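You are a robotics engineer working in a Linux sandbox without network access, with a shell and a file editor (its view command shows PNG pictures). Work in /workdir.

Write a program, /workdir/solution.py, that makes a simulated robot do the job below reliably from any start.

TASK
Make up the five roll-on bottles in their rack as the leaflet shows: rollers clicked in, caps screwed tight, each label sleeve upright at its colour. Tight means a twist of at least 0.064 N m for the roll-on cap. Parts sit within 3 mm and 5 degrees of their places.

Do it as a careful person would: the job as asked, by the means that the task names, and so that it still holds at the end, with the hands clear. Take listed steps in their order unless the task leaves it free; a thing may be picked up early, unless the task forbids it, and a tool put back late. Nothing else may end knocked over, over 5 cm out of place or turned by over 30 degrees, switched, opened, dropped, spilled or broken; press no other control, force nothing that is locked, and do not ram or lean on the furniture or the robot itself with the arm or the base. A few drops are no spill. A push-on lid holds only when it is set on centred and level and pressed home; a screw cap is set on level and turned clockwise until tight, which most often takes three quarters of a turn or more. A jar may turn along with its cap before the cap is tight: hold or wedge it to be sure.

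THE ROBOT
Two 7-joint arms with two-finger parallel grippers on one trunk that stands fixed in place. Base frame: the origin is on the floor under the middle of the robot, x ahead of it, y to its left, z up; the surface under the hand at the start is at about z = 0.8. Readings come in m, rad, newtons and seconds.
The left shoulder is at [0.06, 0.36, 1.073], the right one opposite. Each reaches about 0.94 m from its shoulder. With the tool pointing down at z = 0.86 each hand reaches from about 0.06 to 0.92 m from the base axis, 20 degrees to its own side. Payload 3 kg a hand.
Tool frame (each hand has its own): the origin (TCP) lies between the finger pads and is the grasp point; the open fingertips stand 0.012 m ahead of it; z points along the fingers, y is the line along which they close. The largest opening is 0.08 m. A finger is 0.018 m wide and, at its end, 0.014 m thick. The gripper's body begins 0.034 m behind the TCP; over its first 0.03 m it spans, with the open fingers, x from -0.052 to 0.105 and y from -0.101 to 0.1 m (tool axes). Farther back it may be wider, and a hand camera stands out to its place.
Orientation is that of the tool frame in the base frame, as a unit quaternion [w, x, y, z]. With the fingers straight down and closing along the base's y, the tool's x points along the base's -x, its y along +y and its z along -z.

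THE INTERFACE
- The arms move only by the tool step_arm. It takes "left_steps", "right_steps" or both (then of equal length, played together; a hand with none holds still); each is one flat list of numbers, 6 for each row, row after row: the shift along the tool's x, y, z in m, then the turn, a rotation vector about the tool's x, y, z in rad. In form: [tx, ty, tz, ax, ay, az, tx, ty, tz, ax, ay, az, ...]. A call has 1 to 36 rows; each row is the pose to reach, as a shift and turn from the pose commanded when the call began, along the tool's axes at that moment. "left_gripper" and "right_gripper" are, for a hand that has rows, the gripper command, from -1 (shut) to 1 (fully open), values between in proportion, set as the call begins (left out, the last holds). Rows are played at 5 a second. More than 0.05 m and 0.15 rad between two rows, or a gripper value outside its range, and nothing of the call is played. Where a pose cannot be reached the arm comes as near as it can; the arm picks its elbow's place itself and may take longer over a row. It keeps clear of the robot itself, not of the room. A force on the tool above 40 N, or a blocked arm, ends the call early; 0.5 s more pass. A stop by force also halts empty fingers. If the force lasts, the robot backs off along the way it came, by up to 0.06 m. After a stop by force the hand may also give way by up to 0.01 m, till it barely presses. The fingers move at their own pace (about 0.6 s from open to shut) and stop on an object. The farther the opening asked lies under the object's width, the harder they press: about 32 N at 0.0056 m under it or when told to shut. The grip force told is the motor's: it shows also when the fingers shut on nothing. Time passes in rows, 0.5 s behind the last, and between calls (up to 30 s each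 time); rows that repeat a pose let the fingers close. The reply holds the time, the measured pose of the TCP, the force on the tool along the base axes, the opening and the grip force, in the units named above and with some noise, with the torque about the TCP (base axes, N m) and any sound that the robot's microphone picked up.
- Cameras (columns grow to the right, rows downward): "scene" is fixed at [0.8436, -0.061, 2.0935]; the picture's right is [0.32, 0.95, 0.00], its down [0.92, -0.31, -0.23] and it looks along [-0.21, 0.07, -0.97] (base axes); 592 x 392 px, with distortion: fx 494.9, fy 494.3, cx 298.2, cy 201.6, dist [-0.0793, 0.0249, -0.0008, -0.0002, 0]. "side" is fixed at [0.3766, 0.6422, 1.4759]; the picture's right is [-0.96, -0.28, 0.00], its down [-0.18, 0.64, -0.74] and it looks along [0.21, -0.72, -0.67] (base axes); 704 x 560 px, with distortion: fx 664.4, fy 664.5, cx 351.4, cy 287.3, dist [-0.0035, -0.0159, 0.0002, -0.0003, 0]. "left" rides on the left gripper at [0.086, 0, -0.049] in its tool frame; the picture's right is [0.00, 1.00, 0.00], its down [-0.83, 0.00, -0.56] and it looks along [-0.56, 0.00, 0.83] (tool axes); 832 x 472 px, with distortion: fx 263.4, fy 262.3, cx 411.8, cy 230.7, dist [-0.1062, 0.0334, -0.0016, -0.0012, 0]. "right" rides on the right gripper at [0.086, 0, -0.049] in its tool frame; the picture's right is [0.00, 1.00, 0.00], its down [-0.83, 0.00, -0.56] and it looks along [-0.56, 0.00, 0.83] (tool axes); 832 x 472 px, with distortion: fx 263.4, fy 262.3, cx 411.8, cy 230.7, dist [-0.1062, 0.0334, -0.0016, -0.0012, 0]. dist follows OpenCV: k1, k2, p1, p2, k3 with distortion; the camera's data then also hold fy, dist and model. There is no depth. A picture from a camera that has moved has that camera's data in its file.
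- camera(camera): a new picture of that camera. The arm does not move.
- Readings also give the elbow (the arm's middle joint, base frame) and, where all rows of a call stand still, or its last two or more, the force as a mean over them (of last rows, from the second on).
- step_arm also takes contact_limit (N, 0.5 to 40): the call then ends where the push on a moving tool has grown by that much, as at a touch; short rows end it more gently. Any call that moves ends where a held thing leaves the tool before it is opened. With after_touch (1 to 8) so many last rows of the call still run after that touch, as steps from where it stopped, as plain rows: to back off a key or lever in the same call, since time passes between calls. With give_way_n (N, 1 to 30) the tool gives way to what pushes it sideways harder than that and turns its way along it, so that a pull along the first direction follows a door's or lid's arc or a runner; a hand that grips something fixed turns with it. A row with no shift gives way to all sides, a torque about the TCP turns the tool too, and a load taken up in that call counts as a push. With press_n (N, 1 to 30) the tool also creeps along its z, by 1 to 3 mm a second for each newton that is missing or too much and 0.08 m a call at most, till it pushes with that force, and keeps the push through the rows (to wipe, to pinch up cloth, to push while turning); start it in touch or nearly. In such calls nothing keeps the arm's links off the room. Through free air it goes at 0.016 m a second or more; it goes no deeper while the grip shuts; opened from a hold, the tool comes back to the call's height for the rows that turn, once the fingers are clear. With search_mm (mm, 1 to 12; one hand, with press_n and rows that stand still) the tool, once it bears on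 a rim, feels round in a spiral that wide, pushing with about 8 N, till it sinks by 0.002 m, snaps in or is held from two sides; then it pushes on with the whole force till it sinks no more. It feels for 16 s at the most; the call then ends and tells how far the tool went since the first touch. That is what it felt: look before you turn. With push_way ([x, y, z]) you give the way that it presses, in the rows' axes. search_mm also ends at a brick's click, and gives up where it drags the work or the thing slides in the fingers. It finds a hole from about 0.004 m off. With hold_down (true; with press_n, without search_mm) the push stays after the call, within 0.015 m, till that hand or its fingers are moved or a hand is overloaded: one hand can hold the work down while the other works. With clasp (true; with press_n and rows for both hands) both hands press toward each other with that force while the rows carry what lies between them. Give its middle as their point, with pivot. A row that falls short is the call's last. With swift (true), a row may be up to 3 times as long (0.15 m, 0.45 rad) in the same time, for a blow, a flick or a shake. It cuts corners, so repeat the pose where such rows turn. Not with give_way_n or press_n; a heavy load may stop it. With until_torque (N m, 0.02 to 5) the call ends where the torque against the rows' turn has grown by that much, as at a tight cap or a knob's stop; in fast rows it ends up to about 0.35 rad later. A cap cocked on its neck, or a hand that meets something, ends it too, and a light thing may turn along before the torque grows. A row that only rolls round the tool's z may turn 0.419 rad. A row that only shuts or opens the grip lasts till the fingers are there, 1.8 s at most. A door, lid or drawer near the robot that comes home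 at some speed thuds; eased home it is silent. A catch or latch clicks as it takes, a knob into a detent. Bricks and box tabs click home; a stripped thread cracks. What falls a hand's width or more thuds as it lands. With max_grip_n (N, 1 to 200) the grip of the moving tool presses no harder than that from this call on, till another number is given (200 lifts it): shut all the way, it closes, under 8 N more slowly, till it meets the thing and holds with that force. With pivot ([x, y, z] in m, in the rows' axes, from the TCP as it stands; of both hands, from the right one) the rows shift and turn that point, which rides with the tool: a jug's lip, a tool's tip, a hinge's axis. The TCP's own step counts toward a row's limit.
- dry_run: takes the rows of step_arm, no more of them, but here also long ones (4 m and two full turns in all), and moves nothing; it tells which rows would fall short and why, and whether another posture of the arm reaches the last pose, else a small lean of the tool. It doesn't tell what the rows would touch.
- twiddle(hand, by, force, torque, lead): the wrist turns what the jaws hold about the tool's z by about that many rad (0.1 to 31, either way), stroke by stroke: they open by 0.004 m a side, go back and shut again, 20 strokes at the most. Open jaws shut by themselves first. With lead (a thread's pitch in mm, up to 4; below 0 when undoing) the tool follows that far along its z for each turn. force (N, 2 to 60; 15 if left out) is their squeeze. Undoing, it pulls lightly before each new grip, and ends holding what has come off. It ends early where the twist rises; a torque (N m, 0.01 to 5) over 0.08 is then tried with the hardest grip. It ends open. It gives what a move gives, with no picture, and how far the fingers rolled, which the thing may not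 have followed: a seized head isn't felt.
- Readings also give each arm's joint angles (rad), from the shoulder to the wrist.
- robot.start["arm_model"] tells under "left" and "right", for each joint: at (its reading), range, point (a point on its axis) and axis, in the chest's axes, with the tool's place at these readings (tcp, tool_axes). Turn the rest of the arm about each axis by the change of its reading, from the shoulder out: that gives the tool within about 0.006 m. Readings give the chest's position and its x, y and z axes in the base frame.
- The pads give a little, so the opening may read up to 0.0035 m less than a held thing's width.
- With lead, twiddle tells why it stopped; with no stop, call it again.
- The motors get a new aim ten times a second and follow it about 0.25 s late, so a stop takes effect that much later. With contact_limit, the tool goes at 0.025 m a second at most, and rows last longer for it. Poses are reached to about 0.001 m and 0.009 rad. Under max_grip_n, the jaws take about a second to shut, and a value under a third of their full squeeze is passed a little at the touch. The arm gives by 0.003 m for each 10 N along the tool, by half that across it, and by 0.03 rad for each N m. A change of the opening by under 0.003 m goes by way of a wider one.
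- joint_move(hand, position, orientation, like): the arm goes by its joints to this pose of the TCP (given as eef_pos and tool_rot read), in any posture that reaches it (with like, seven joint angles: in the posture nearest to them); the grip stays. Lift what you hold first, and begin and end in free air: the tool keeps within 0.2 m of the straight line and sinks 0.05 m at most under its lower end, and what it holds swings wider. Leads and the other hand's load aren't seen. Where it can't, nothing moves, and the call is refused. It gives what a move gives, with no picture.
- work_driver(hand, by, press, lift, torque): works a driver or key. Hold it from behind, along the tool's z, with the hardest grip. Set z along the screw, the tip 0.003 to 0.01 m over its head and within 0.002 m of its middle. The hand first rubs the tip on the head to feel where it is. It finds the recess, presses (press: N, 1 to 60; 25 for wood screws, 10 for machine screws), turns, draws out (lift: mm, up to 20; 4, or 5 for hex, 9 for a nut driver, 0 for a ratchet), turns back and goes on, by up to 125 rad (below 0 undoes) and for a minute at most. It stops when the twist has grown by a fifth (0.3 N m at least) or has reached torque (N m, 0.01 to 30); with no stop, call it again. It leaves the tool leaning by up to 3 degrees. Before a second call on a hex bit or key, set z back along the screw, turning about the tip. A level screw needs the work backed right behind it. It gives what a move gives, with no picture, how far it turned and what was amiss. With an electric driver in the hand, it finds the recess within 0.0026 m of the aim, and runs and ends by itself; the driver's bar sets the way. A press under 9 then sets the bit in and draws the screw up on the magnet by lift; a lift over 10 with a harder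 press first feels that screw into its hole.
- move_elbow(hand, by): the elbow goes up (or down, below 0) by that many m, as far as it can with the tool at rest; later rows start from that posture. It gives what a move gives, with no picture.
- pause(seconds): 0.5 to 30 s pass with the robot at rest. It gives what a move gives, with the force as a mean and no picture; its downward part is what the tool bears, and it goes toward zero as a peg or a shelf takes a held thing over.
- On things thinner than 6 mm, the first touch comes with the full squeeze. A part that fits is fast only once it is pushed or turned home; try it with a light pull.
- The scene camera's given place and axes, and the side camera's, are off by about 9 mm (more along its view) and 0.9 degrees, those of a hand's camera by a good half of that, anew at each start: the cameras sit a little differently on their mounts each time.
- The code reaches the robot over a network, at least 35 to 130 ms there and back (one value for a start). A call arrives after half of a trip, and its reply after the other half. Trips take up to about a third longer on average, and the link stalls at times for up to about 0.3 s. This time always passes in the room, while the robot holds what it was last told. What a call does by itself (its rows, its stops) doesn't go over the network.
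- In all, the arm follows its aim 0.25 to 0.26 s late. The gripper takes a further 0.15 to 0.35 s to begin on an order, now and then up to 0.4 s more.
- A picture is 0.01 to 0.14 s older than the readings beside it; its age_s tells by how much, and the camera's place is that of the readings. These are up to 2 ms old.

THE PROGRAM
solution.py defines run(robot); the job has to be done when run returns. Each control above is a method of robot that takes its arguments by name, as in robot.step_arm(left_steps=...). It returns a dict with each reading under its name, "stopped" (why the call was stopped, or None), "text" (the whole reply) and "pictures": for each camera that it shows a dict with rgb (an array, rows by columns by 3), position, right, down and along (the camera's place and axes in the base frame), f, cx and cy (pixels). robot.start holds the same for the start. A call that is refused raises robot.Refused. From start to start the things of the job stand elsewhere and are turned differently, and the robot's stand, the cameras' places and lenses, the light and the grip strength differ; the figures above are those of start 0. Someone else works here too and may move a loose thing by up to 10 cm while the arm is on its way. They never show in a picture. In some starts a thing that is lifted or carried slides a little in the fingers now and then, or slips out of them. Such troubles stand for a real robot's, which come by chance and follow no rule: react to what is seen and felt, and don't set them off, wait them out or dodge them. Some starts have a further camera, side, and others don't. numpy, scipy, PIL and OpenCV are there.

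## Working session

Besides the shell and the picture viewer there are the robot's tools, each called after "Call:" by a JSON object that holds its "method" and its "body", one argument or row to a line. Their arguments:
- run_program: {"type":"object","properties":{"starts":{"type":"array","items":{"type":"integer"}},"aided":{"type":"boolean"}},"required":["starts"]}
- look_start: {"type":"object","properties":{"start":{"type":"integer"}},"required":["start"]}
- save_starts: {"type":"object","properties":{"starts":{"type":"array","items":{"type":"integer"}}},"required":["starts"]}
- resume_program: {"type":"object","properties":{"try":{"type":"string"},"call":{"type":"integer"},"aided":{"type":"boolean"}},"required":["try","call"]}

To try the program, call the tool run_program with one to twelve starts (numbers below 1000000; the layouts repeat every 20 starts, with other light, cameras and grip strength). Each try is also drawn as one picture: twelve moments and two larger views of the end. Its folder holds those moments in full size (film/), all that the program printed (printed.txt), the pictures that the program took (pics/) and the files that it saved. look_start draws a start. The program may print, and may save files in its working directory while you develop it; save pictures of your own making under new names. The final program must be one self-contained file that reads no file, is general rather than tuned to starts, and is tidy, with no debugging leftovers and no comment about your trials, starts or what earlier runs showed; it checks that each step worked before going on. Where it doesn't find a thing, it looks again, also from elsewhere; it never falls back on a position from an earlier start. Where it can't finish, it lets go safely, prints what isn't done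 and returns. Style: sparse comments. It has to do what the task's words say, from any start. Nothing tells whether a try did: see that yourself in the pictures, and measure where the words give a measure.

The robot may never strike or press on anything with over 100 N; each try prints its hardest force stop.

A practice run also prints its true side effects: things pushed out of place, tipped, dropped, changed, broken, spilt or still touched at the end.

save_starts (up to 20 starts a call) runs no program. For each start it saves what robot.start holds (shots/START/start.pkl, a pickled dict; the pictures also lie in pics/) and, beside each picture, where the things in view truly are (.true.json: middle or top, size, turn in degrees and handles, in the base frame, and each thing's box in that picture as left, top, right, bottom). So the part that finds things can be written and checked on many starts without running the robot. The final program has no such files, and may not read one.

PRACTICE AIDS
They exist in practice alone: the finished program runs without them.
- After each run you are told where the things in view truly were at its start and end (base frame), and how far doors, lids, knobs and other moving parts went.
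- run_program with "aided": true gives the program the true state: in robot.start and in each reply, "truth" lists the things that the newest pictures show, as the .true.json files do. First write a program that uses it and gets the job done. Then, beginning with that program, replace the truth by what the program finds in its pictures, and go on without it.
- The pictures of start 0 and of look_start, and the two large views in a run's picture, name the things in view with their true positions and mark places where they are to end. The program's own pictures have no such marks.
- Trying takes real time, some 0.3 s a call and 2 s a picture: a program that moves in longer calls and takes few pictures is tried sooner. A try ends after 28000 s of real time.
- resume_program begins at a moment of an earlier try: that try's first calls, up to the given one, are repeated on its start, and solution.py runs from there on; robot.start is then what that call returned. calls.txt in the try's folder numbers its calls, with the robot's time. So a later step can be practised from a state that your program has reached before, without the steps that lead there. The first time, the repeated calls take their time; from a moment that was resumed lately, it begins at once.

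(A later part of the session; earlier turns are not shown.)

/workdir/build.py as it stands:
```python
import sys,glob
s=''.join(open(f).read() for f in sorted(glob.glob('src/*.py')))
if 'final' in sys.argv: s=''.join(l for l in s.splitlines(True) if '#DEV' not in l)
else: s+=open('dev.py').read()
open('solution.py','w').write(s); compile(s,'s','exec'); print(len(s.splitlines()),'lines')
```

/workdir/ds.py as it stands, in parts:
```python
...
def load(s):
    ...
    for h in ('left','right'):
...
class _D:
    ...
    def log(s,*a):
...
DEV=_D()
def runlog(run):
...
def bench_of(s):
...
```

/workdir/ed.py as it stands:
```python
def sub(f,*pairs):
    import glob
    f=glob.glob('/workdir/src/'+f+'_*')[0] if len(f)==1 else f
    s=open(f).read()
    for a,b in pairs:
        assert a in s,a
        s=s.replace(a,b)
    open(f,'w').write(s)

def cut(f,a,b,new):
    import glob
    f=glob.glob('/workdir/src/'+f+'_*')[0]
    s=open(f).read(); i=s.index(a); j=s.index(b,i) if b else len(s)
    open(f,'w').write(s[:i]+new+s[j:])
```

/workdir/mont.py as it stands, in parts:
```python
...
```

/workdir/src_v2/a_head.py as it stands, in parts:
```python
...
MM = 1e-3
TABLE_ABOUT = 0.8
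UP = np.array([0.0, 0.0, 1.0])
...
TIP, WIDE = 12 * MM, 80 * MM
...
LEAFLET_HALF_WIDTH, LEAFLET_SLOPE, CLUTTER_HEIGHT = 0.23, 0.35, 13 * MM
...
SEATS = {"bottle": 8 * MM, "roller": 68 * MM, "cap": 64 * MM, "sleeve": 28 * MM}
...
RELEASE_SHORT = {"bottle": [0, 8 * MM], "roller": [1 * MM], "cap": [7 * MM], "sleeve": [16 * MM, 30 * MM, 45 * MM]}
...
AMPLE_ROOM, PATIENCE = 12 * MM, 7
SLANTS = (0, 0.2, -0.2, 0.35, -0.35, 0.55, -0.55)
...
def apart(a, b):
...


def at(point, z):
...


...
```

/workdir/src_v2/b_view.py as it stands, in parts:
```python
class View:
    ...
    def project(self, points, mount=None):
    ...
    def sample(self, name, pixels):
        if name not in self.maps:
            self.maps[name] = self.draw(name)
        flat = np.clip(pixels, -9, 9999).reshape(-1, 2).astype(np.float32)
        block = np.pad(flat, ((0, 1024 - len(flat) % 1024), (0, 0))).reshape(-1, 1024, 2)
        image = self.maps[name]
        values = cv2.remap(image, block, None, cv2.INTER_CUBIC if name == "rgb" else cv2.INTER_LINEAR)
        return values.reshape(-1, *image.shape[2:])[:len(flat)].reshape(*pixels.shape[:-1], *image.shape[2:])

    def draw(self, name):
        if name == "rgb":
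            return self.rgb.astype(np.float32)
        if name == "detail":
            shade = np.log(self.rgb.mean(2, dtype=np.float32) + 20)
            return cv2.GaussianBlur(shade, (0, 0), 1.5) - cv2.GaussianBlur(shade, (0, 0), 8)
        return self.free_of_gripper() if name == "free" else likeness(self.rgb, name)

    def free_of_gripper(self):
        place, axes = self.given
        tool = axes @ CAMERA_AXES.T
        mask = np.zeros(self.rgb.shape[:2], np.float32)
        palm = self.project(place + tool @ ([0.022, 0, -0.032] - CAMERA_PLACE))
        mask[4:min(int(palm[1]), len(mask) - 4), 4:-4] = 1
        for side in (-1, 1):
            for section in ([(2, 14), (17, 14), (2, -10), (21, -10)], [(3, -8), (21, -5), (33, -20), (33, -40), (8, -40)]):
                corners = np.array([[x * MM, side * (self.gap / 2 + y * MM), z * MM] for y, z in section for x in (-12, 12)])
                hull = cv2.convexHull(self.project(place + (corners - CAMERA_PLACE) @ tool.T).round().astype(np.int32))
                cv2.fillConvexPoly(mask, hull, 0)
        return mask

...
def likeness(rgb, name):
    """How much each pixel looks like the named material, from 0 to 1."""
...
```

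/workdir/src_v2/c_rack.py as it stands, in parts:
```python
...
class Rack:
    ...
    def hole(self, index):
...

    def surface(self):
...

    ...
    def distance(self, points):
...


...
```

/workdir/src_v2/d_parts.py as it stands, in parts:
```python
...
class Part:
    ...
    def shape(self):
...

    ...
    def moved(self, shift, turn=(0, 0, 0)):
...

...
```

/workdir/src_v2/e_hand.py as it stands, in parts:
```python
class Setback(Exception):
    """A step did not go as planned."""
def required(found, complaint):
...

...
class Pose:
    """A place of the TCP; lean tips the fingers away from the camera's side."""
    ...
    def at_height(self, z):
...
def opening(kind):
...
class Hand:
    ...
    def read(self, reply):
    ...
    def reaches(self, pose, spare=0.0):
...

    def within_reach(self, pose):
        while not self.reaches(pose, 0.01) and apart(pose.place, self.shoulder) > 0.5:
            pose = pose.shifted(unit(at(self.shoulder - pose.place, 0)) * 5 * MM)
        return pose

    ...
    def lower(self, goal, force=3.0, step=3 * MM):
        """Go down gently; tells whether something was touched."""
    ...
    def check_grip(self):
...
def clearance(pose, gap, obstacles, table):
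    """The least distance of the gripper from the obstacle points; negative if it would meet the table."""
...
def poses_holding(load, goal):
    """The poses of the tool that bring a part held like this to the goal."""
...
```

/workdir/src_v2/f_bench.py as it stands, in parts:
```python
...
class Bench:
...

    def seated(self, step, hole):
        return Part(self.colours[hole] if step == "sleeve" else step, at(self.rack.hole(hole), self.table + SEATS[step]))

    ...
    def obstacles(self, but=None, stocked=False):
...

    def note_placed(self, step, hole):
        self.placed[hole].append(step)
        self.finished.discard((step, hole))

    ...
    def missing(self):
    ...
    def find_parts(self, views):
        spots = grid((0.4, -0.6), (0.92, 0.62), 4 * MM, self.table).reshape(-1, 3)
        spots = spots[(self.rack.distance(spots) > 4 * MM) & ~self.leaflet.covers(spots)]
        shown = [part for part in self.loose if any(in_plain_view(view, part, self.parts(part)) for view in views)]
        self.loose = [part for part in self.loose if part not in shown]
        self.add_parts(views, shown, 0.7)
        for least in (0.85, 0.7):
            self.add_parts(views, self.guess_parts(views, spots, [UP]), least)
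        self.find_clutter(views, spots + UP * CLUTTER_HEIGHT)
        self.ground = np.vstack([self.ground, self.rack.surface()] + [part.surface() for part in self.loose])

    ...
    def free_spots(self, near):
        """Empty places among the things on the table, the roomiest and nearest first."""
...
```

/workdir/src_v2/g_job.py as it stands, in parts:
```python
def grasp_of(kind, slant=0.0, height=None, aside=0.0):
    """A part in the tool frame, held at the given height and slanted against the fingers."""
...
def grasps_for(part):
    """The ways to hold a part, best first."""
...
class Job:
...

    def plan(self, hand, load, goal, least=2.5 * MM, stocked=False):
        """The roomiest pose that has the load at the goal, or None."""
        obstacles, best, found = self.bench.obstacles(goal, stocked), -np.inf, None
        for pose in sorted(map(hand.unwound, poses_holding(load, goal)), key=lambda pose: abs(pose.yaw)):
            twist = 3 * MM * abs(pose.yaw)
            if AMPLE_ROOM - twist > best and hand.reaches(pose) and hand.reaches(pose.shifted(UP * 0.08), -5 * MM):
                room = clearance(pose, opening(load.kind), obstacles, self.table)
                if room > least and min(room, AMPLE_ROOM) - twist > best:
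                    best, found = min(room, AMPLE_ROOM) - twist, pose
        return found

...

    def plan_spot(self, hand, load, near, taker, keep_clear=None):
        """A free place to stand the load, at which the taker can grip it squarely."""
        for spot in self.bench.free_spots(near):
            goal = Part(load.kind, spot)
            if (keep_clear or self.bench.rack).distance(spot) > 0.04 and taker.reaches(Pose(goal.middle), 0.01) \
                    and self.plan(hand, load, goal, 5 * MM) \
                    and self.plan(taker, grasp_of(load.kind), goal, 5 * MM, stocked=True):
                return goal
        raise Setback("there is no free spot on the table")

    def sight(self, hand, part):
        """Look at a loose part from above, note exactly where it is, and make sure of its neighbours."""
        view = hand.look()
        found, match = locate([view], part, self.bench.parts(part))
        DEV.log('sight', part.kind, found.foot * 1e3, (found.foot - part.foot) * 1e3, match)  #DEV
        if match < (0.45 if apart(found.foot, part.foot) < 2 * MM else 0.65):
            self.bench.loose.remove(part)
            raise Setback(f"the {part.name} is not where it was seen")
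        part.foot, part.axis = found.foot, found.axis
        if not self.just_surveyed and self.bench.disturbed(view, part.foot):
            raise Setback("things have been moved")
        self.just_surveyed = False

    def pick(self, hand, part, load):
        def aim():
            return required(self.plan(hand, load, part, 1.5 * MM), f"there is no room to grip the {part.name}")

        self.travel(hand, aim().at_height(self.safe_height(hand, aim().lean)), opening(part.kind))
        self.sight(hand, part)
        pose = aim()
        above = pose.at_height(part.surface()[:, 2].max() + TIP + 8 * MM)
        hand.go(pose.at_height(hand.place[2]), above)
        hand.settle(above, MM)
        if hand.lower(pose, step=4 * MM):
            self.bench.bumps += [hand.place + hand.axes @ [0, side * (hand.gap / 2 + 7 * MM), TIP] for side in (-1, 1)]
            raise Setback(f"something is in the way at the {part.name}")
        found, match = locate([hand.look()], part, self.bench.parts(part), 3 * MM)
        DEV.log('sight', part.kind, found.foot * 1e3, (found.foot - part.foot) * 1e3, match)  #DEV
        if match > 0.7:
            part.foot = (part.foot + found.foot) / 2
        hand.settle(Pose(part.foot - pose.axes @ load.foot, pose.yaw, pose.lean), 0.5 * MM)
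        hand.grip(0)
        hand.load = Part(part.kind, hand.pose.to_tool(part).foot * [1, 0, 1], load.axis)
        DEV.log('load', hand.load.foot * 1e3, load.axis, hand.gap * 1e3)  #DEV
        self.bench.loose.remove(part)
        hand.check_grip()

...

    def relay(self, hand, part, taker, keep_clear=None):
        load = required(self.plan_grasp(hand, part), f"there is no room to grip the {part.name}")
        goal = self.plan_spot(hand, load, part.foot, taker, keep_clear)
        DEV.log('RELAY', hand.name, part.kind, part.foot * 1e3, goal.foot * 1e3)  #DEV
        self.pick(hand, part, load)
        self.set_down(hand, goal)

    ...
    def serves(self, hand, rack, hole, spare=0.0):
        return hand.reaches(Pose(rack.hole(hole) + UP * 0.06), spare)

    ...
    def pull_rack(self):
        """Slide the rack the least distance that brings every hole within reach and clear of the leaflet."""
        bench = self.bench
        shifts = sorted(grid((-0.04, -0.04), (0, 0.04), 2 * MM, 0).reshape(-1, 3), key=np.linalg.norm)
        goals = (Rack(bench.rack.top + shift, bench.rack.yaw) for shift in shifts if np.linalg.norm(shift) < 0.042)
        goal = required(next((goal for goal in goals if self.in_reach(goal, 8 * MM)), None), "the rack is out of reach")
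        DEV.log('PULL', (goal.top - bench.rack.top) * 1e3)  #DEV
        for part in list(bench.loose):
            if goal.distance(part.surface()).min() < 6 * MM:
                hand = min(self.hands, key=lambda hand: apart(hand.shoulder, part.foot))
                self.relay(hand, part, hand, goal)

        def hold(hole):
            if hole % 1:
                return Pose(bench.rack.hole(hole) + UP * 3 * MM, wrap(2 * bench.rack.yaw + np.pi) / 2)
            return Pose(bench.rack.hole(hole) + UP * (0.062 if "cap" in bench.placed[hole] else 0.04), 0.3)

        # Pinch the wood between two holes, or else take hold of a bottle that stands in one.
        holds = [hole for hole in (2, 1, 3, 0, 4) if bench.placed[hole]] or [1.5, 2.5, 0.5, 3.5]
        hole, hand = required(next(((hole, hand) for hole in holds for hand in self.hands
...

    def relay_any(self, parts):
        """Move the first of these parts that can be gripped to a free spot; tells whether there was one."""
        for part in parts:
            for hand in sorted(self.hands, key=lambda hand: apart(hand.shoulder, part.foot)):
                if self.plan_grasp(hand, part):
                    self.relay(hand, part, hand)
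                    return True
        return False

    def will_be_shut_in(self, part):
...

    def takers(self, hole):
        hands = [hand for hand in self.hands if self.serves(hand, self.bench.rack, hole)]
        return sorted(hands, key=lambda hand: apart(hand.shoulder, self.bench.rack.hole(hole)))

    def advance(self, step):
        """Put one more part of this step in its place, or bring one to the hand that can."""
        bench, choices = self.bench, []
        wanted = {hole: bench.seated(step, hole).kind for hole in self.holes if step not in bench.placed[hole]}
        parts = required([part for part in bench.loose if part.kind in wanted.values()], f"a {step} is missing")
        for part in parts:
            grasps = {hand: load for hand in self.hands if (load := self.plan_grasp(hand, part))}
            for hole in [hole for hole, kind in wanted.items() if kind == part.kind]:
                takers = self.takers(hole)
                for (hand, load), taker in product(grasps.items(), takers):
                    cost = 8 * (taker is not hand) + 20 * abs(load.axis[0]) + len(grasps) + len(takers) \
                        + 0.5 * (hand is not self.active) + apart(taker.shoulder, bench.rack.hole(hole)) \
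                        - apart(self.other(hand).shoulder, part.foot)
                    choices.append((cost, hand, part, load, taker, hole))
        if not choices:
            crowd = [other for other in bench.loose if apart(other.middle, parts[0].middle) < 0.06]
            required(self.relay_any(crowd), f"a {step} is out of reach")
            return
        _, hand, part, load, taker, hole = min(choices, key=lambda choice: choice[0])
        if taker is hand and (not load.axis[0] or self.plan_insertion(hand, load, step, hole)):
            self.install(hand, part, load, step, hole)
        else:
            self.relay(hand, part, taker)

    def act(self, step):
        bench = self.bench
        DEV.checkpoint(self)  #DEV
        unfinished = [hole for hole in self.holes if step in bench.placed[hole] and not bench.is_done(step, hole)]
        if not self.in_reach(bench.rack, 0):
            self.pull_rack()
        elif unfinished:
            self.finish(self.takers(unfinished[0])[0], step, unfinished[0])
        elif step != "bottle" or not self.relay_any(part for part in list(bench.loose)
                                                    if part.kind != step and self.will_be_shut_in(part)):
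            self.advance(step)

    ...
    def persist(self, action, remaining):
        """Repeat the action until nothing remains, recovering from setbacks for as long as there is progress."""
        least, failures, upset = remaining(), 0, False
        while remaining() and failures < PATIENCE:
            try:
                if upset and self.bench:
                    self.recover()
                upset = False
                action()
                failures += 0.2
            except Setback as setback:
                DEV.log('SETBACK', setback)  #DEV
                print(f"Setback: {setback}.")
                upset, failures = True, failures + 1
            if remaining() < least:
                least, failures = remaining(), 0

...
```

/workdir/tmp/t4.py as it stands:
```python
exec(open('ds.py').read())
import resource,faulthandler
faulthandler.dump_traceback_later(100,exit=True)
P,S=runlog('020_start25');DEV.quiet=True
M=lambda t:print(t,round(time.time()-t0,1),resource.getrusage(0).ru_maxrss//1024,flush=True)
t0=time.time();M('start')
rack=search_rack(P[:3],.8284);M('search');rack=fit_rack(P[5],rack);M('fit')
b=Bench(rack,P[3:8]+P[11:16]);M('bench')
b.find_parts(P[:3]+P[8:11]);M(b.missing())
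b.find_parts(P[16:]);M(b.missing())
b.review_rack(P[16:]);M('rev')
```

```bash
cd /workdir && cat >> ds.py <<'EOF'
class FakeRobot:
    start=pickle.load(open(glob.glob('shots/*/start.pkl')[0],'rb'))
def job_of(b):
    j=Job(FakeRobot());j.bench=b;return j
EOF
python - <<'EOF'
exec(open('ds.py').read())
P,S=runlog('020_start44')
for k in (0,1,2,4,8,-1):
    j=job_of(bench_of(S[k][1]));b=j.bench
    p=min(b.loose,key=lambda p:apart(p.foot,[.78,-.078]))
    print(S[k][0],p.kind,p.foot*1e3,b.rack.top*1e3,j.will_be_shut_in(p))
    h=j.hands[1];o=b.obstacles(p)
    print([ (sl,)+max([(round(float(clearance(q,opening(p.kind),o,b.table))*1e3,1),round(float(q.yaw),1)) for q in map(h.unwound,poses_holding(grasp_of(p.kind,sl),p)) if h.reaches(q)],default=()) for sl in SLANTS])
v=P[14];im=v.rgb[...,::-1].copy()
for q in v.project(b.leaflet.surface(.23,.1,.02)): cv2.circle(im,tuple(q.astype(int)),2,(0,255,0),-1)
cv2.imwrite('tmp/a.png',im[::-1,::-1])
EOF
```

```text
54 roller [780.78 -78.98 800.3 ] [777.13  85.97 828.3 ] False
[(0, 2.9, 0.0), (0.2, 5.2, 0.5), (-0.2, 0.4, 2.5), (0.35, 6.2, 0.6), (-0.35, 6.2, 3.7), (0.55, 6.7, 0.5), (-0.55, 1.9, 3.4)]
65 roller [780.78 -78.98 800.3 ] [766.75  78.19 828.3 ] True
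[(0, 0.0, 3.7), (0.2, 0.1, 0.5), (-0.2, 0.0, 3.7), (0.35, 0.4, 0.6), (-0.35, 0.3, 3.6), (0.55, 1.6, 0.6), (-0.55, 0.2, 3.7)]
78 roller [780.78 -78.98 800.3 ] [766.75  78.19 828.3 ] True
[(0, 0.0, 3.7), (0.2, 0.1, 0.5), (-0.2, 0.0, 3.7), (0.35, 0.4, 0.6), (-0.35, 0.3, 3.6), (0.55, 1.6, 0.6), (-0.55, 0.2, 3.7)]
118 roller [780.78 -78.98 800.3 ] [766.46  78.09 828.3 ] True
[(0, 0.0, 3.7), (0.2, 0.1, 0.5), (-0.2, 0.0, 3.7), (0.35, 0.3, 0.6), (-0.35, 0.2, 3.6), (0.55, 1.6, 0.6), (-0.55, 0.2, 3.7)]
194 roller [780.78 -78.98 800.3 ] [766.78  78.32 828.3 ] True
[(0, 0.0, 3.7), (0.2, 0.1, 0.5), (-0.2, 0.0, 3.7), (0.35, 0.5, 0.6), (-0.35, 0.4, 3.6), (0.55, 1.6, 0.6), (-0.55, 0.2, 3.7)]
406 roller [780.9  -79.07 800.3 ] [766.76  78.11 828.3 ] True
[(0, 0.0, 3.7), (0.2, 0.0, 2.4), (-0.2, 0.0, 3.7), (0.35, 0.4, 0.6), (-0.35, 0.3, 3.6), (0.55, 1.5, 0.6), (-0.55, 0.8, 3.7)]
```

View /workdir/tmp/a.png

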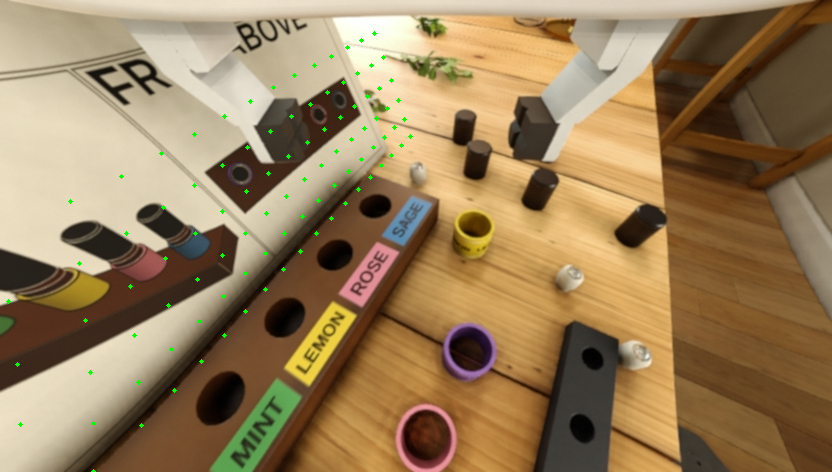

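```bash
cd /workdir && python - <<'EOF'
from ed import sub,cut
cut('b','        image = self.maps[name]','    def free_of_gripper(','''        image = self.maps[name]
        values = cv2.remap(image, block, None, cv2.INTER_CUBIC if name == "rgb" else cv2.INTER_LINEAR)
        values = values.reshape(-1, *image.shape[2:])[:len(flat)].reshape(*pixels.shape[:-1], *image.shape[2:])
        return values / np.float32(1 if name == "rgb" else 255)

    def draw(self, name):
        if name == "rgb":
            return self.rgb
        if name == "detail":
            shade = 255 * np.log(self.rgb.mean(2, dtype=np.float32) + 20)
            return cv2.GaussianBlur(shade, (0, 0), 1.5) - cv2.GaussianBlur(shade, (0, 0), 8)
        return (255 * (self.free_of_gripper() if name == "free" else likeness(self.rgb, name))).astype(np.uint8)

''')
sub('e',('''    def within_reach(''','''    def works_at(self, pose, spare=0.0):
        return self.reaches(pose, spare) and self.reaches(pose.at_height(TABLE_ABOUT + 0.16), spare - 5 * MM)

    def within_reach('''))
cut('g','    def plan(','    def plan_spot(','''    def plan(self, hand, load, goal, least=3 * MM, stocked=False):
        """The roomiest pose that has the load at the goal, with the least margin asked for; or None."""
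        obstacles, best, found = self.bench.obstacles(goal, stocked), -np.inf, None
        for pose in sorted(map(hand.unwound, poses_holding(load, goal)), key=lambda pose: abs(pose.yaw)):
            twist = 3 * MM * abs(pose.yaw)
            if AMPLE_ROOM - twist > best and hand.works_at(pose, least - 6 * MM):
                room = clearance(pose, opening(load.kind), obstacles, self.table)
                worth = min(room, AMPLE_ROOM) - twist - 4 * max(0, 3 * MM - room)
                if room > least and worth > best:
                    best, found = worth, pose
        return found

    def plan_grasp(self, hand, part, least=3 * MM):
        return next((load for load in grasps_for(part) if self.plan(hand, load, part, least)), None)

    def plan_insertion(self, hand, load, step, hole, least=1.5 * MM):
        """The pose in which to let go of a part at its hole; a sleeve slides the last of the way by itself."""
        seat = self.bench.seated(step, hole)
        poses = (self.plan(hand, load, seat.moved(UP * short), least) for short in RELEASE_SHORT[step])
        return next(filter(None, poses), None)

''')
sub('g',("self.plan(hand, load, part, 1.5 * MM), f","self.plan(hand, load, part, 0), f"),
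('''        if hand.lower(pose, step=4 * MM):
            self.bench.bumps += [hand.place + hand.axes @ [0, side * (hand.gap / 2 + 7 * MM), TIP] for side in (-1, 1)]
            raise Setback(f"something is in the way at the {part.name}")
''','''        bumped = hand.lower(pose, step=4 * MM)
'''),
('''        if match > 0.7:
            part.foot = (part''','''        if match < 0.2:
            self.bench.loose.remove(part)
            raise Setback(f"the {part.name} is not between the fingers")
        if bumped:
            self.bench.bumps += [hand.place + hand.axes @ [0, side * (hand.gap / 2 + 9 * MM), TIP] for side in (-1, 1)]
            raise Setback(f"something is in the way at the {part.name}")
        if match > 0.7:
            part.foot = (part'''),
('''        self.bench.loose.remove(part)
        hand.check_grip()''','''        self.bench.loose.remove(part)
        self.bench.bumps = []
        hand.check_grip()'''),
("return hand.reaches(Pose(rack.hole(hole) + UP * 0.06), spare)","return hand.works_at(Pose(rack.hole(hole) + UP * 0.06), spare)"),
("self.plan_insertion(hand, load, step, hole)):\n            self.install","self.plan_insertion(hand, load, step, hole, 3 * MM)):\n            self.install"),
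("required(self.plan_grasp(hand, part), f","required(self.plan_grasp(hand, part) or self.plan_grasp(hand, part, 0.5 * MM), f"),
('''        for part in list(bench.loose):
            if goal.distance(part.surface()).min() < 6 * MM:
                hand = min(self.hands, key=lambda hand: apart(hand.shoulder, part.foot))
                self.relay(hand, part, hand, goal)
''','''        if self.relay_any(self.shut_in_by(goal), goal):
            return
'''),
('''        elif step != "bottle" or not self.relay_any(part for part in list(bench.loose)
                                                    if part.kind != step and self.will_be_shut_in(part)):''','''        elif step != "bottle" or not self.relay_any(self.shut_in_by(bench.rack)):'''),
("failures += 0.2","failures += 0.25"),
("def plan_spot(self, hand, load, near, taker, keep_clear=None):","def plan_spot(self, hand, load, near, taker, rack=None):"),
("def relay(self, hand, part, taker, keep_clear=None):","def relay(self, hand, part, taker, rack=None):"),
("part.foot, taker, keep_clear)","part.foot, taker, rack)"),
("        for spot in self.bench.free_spots(near):","        rack = rack or self.bench.rack\n        for spot in self.bench.free_spots(near):"),
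("(keep_clear or self.bench.rack).distance","rack.distance"),("5 * MM, stocked=True):","5 * MM, rack):"),
("least=3 * MM, stocked=False):","least=3 * MM, full_rack=None):"),("obstacles(goal, stocked)","obstacles(goal, full_rack)"))
cut('g','    def relay_any(','    def takers(','''    def relay_any(self, parts, rack=None):
        """Move the first of these parts that can be gripped to a free spot; tells whether there was one."""
        for least, part in product((3 * MM, 0.5 * MM), parts):
            for hand in sorted(self.hands, key=lambda hand: apart(hand.shoulder, part.foot)):
                if self.plan_grasp(hand, part, least):
                    self.relay(hand, part, hand, rack)
                    return True
        return False

    def shut_in_by(self, rack):
        """The loose parts that are in this rack's way, or could not be gripped once it is full."""
        def free(part):
            return part.kind == "bottle" or any(self.plan(hand, load, part, 3 * MM, rack)
                                                for load in grasps_for(part)[:3] for hand in self.hands)

        return [part for part in self.bench.loose if rack.distance(part.middle) < 0.09 and (
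            not free(part) or (rack is not self.bench.rack and rack.distance(part.surface()).min() < 6 * MM))]

''')
cut('f','    def seated(','    def note_placed(','''    def seated(self, step, hole, rack=None):
        foot = at((rack or self.rack).hole(hole), self.table + SEATS[step])
        return Part(self.colours[hole] if step == "sleeve" else step, foot)

    def parts(self, but=None, full_rack=None):
        """All parts but those at the given one's place, with a full rack in place of the real one if given."""
        racked = [self.seated(step, hole, full_rack) for hole in range(5)
                  for step in (SEATS if full_rack else self.placed[hole])]
        return [part for part in self.loose + racked if but is None or apart(part.middle, but.middle) > 8 * MM]

    def obstacles(self, but=None, full_rack=None):
        fixed = [(full_rack or self.rack).surface(), self.leaflet.surface(LEAFLET_HALF_WIDTH, 0.3, 0.012), self.clutter]
        return np.vstack(fixed + self.bumps + [part.surface() for part in self.parts(but, full_rack)])

''')
EOF
python build.py; python lint.py | head -5; python - < tmp/t4.py; cat > t_find.py <<'EOF'
exec(open('ds.py').read())
import sys
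DEV.quiet=True
for run in sorted(glob.glob('runs/016*')+glob.glob('runs/020*')):
    P,S=runlog(run[5:])
    if not S: continue
    b=bench_of(S[0][1]);ref=b.loose;b.loose=[];log=[];DEV.log=lambda *a:log.append(a)
    V=P[:3]+P[8:11];b.find_parts(V)
    ok=lambda k,f:any(r.kind==k and apart(r.foot,f)<.004 for r in ref)
    true={(a[1],tuple((a[2]/20).round())):a[5] for a in log if ok(a[1],a[2]*MM)}
    print(run[5:],b.missing(),[(k[0],round(float(m),2)) for k,m in true.items() if m<.8],'false',{(a[1],round(float(a[5]),2)) for a in log if not ok(a[1],a[2]*MM) and a[5]>.55})
EOF
python - < t_find.py
```

```text
1457 lines
unused globals {'restore', 'hole', 'run', 'SLEEVE'}
unused attrs {'__init__', 'cpu'}
unknown attrs set()
long lines [139, 140, 274, 366, 747, 1121, 1423, 1425, 1431, 1434, 1435, 1439, 1440, 1441, 1442, 1443, 1452, 1454]
start 0.0 129
search 3.2 164
fit 3.3 164
bench 4.9 208
['roller'] 14.7 259
[] 20.2 278
rev 20.2 278
016_start20 [] [] false set()
016_start24 [] [] false set()
016_start35 [] [('green', 0.8), ('bottle', 0.78), ('bottle', 0.7)] false {('bottle', 0.66)}
016_start41 [] [] false {('roller', 0.64)}
016_start46 [] [] false set()
016_start52 [] [('bottle', 0.76)] false set()
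020_start22 [] [('bottle', 0.76), ('bottle', 0.72), ('roller', 0.77)] false set()
020_start23 [] [] false set()
020_start27 [] [('bottle', 0.77)] false set()
020_start28 [] [] false set()
020_start29 [] [] false set()
020_start30 [] [] false {('bottle', 0.6), ('bottle', 0.63), ('bottle', 0.59)}
020_start31 [] [('bottle', 0.79), ('bottle', 0.76)] false set()
020_start33 [] [('bottle', 0.76)] false set()
020_start34 [] [] false {('bottle', 0.57), ('bottle', 0.56)}
020_start36 [] [('pink', 0.74)] false set()
020_start44 ['yellow'] [('purple', 0.78), ('yellow', 0.67)] false set()
```

```bash
cd /workdir && python build.py && python lint.py; wc -l src/*.py
```

```text
1457 lines
unused globals {'hole', 'run', 'SLEEVE', 'restore'}
unused attrs {'__init__', 'cpu'}
unknown attrs set()
long lines [139, 140, 274, 366, 747, 1121, 1423, 1425, 1431, 1434, 1435, 1439, 1440, 1441, 1442, 1443, 1452, 1454]
   80 src/a_head.py
  121 src/b_view.py
  142 src/c_rack.py
  213 src/d_parts.py
  198 src/e_hand.py
  157 src/f_bench.py
  505 src/g_job.py
 1416 total
```

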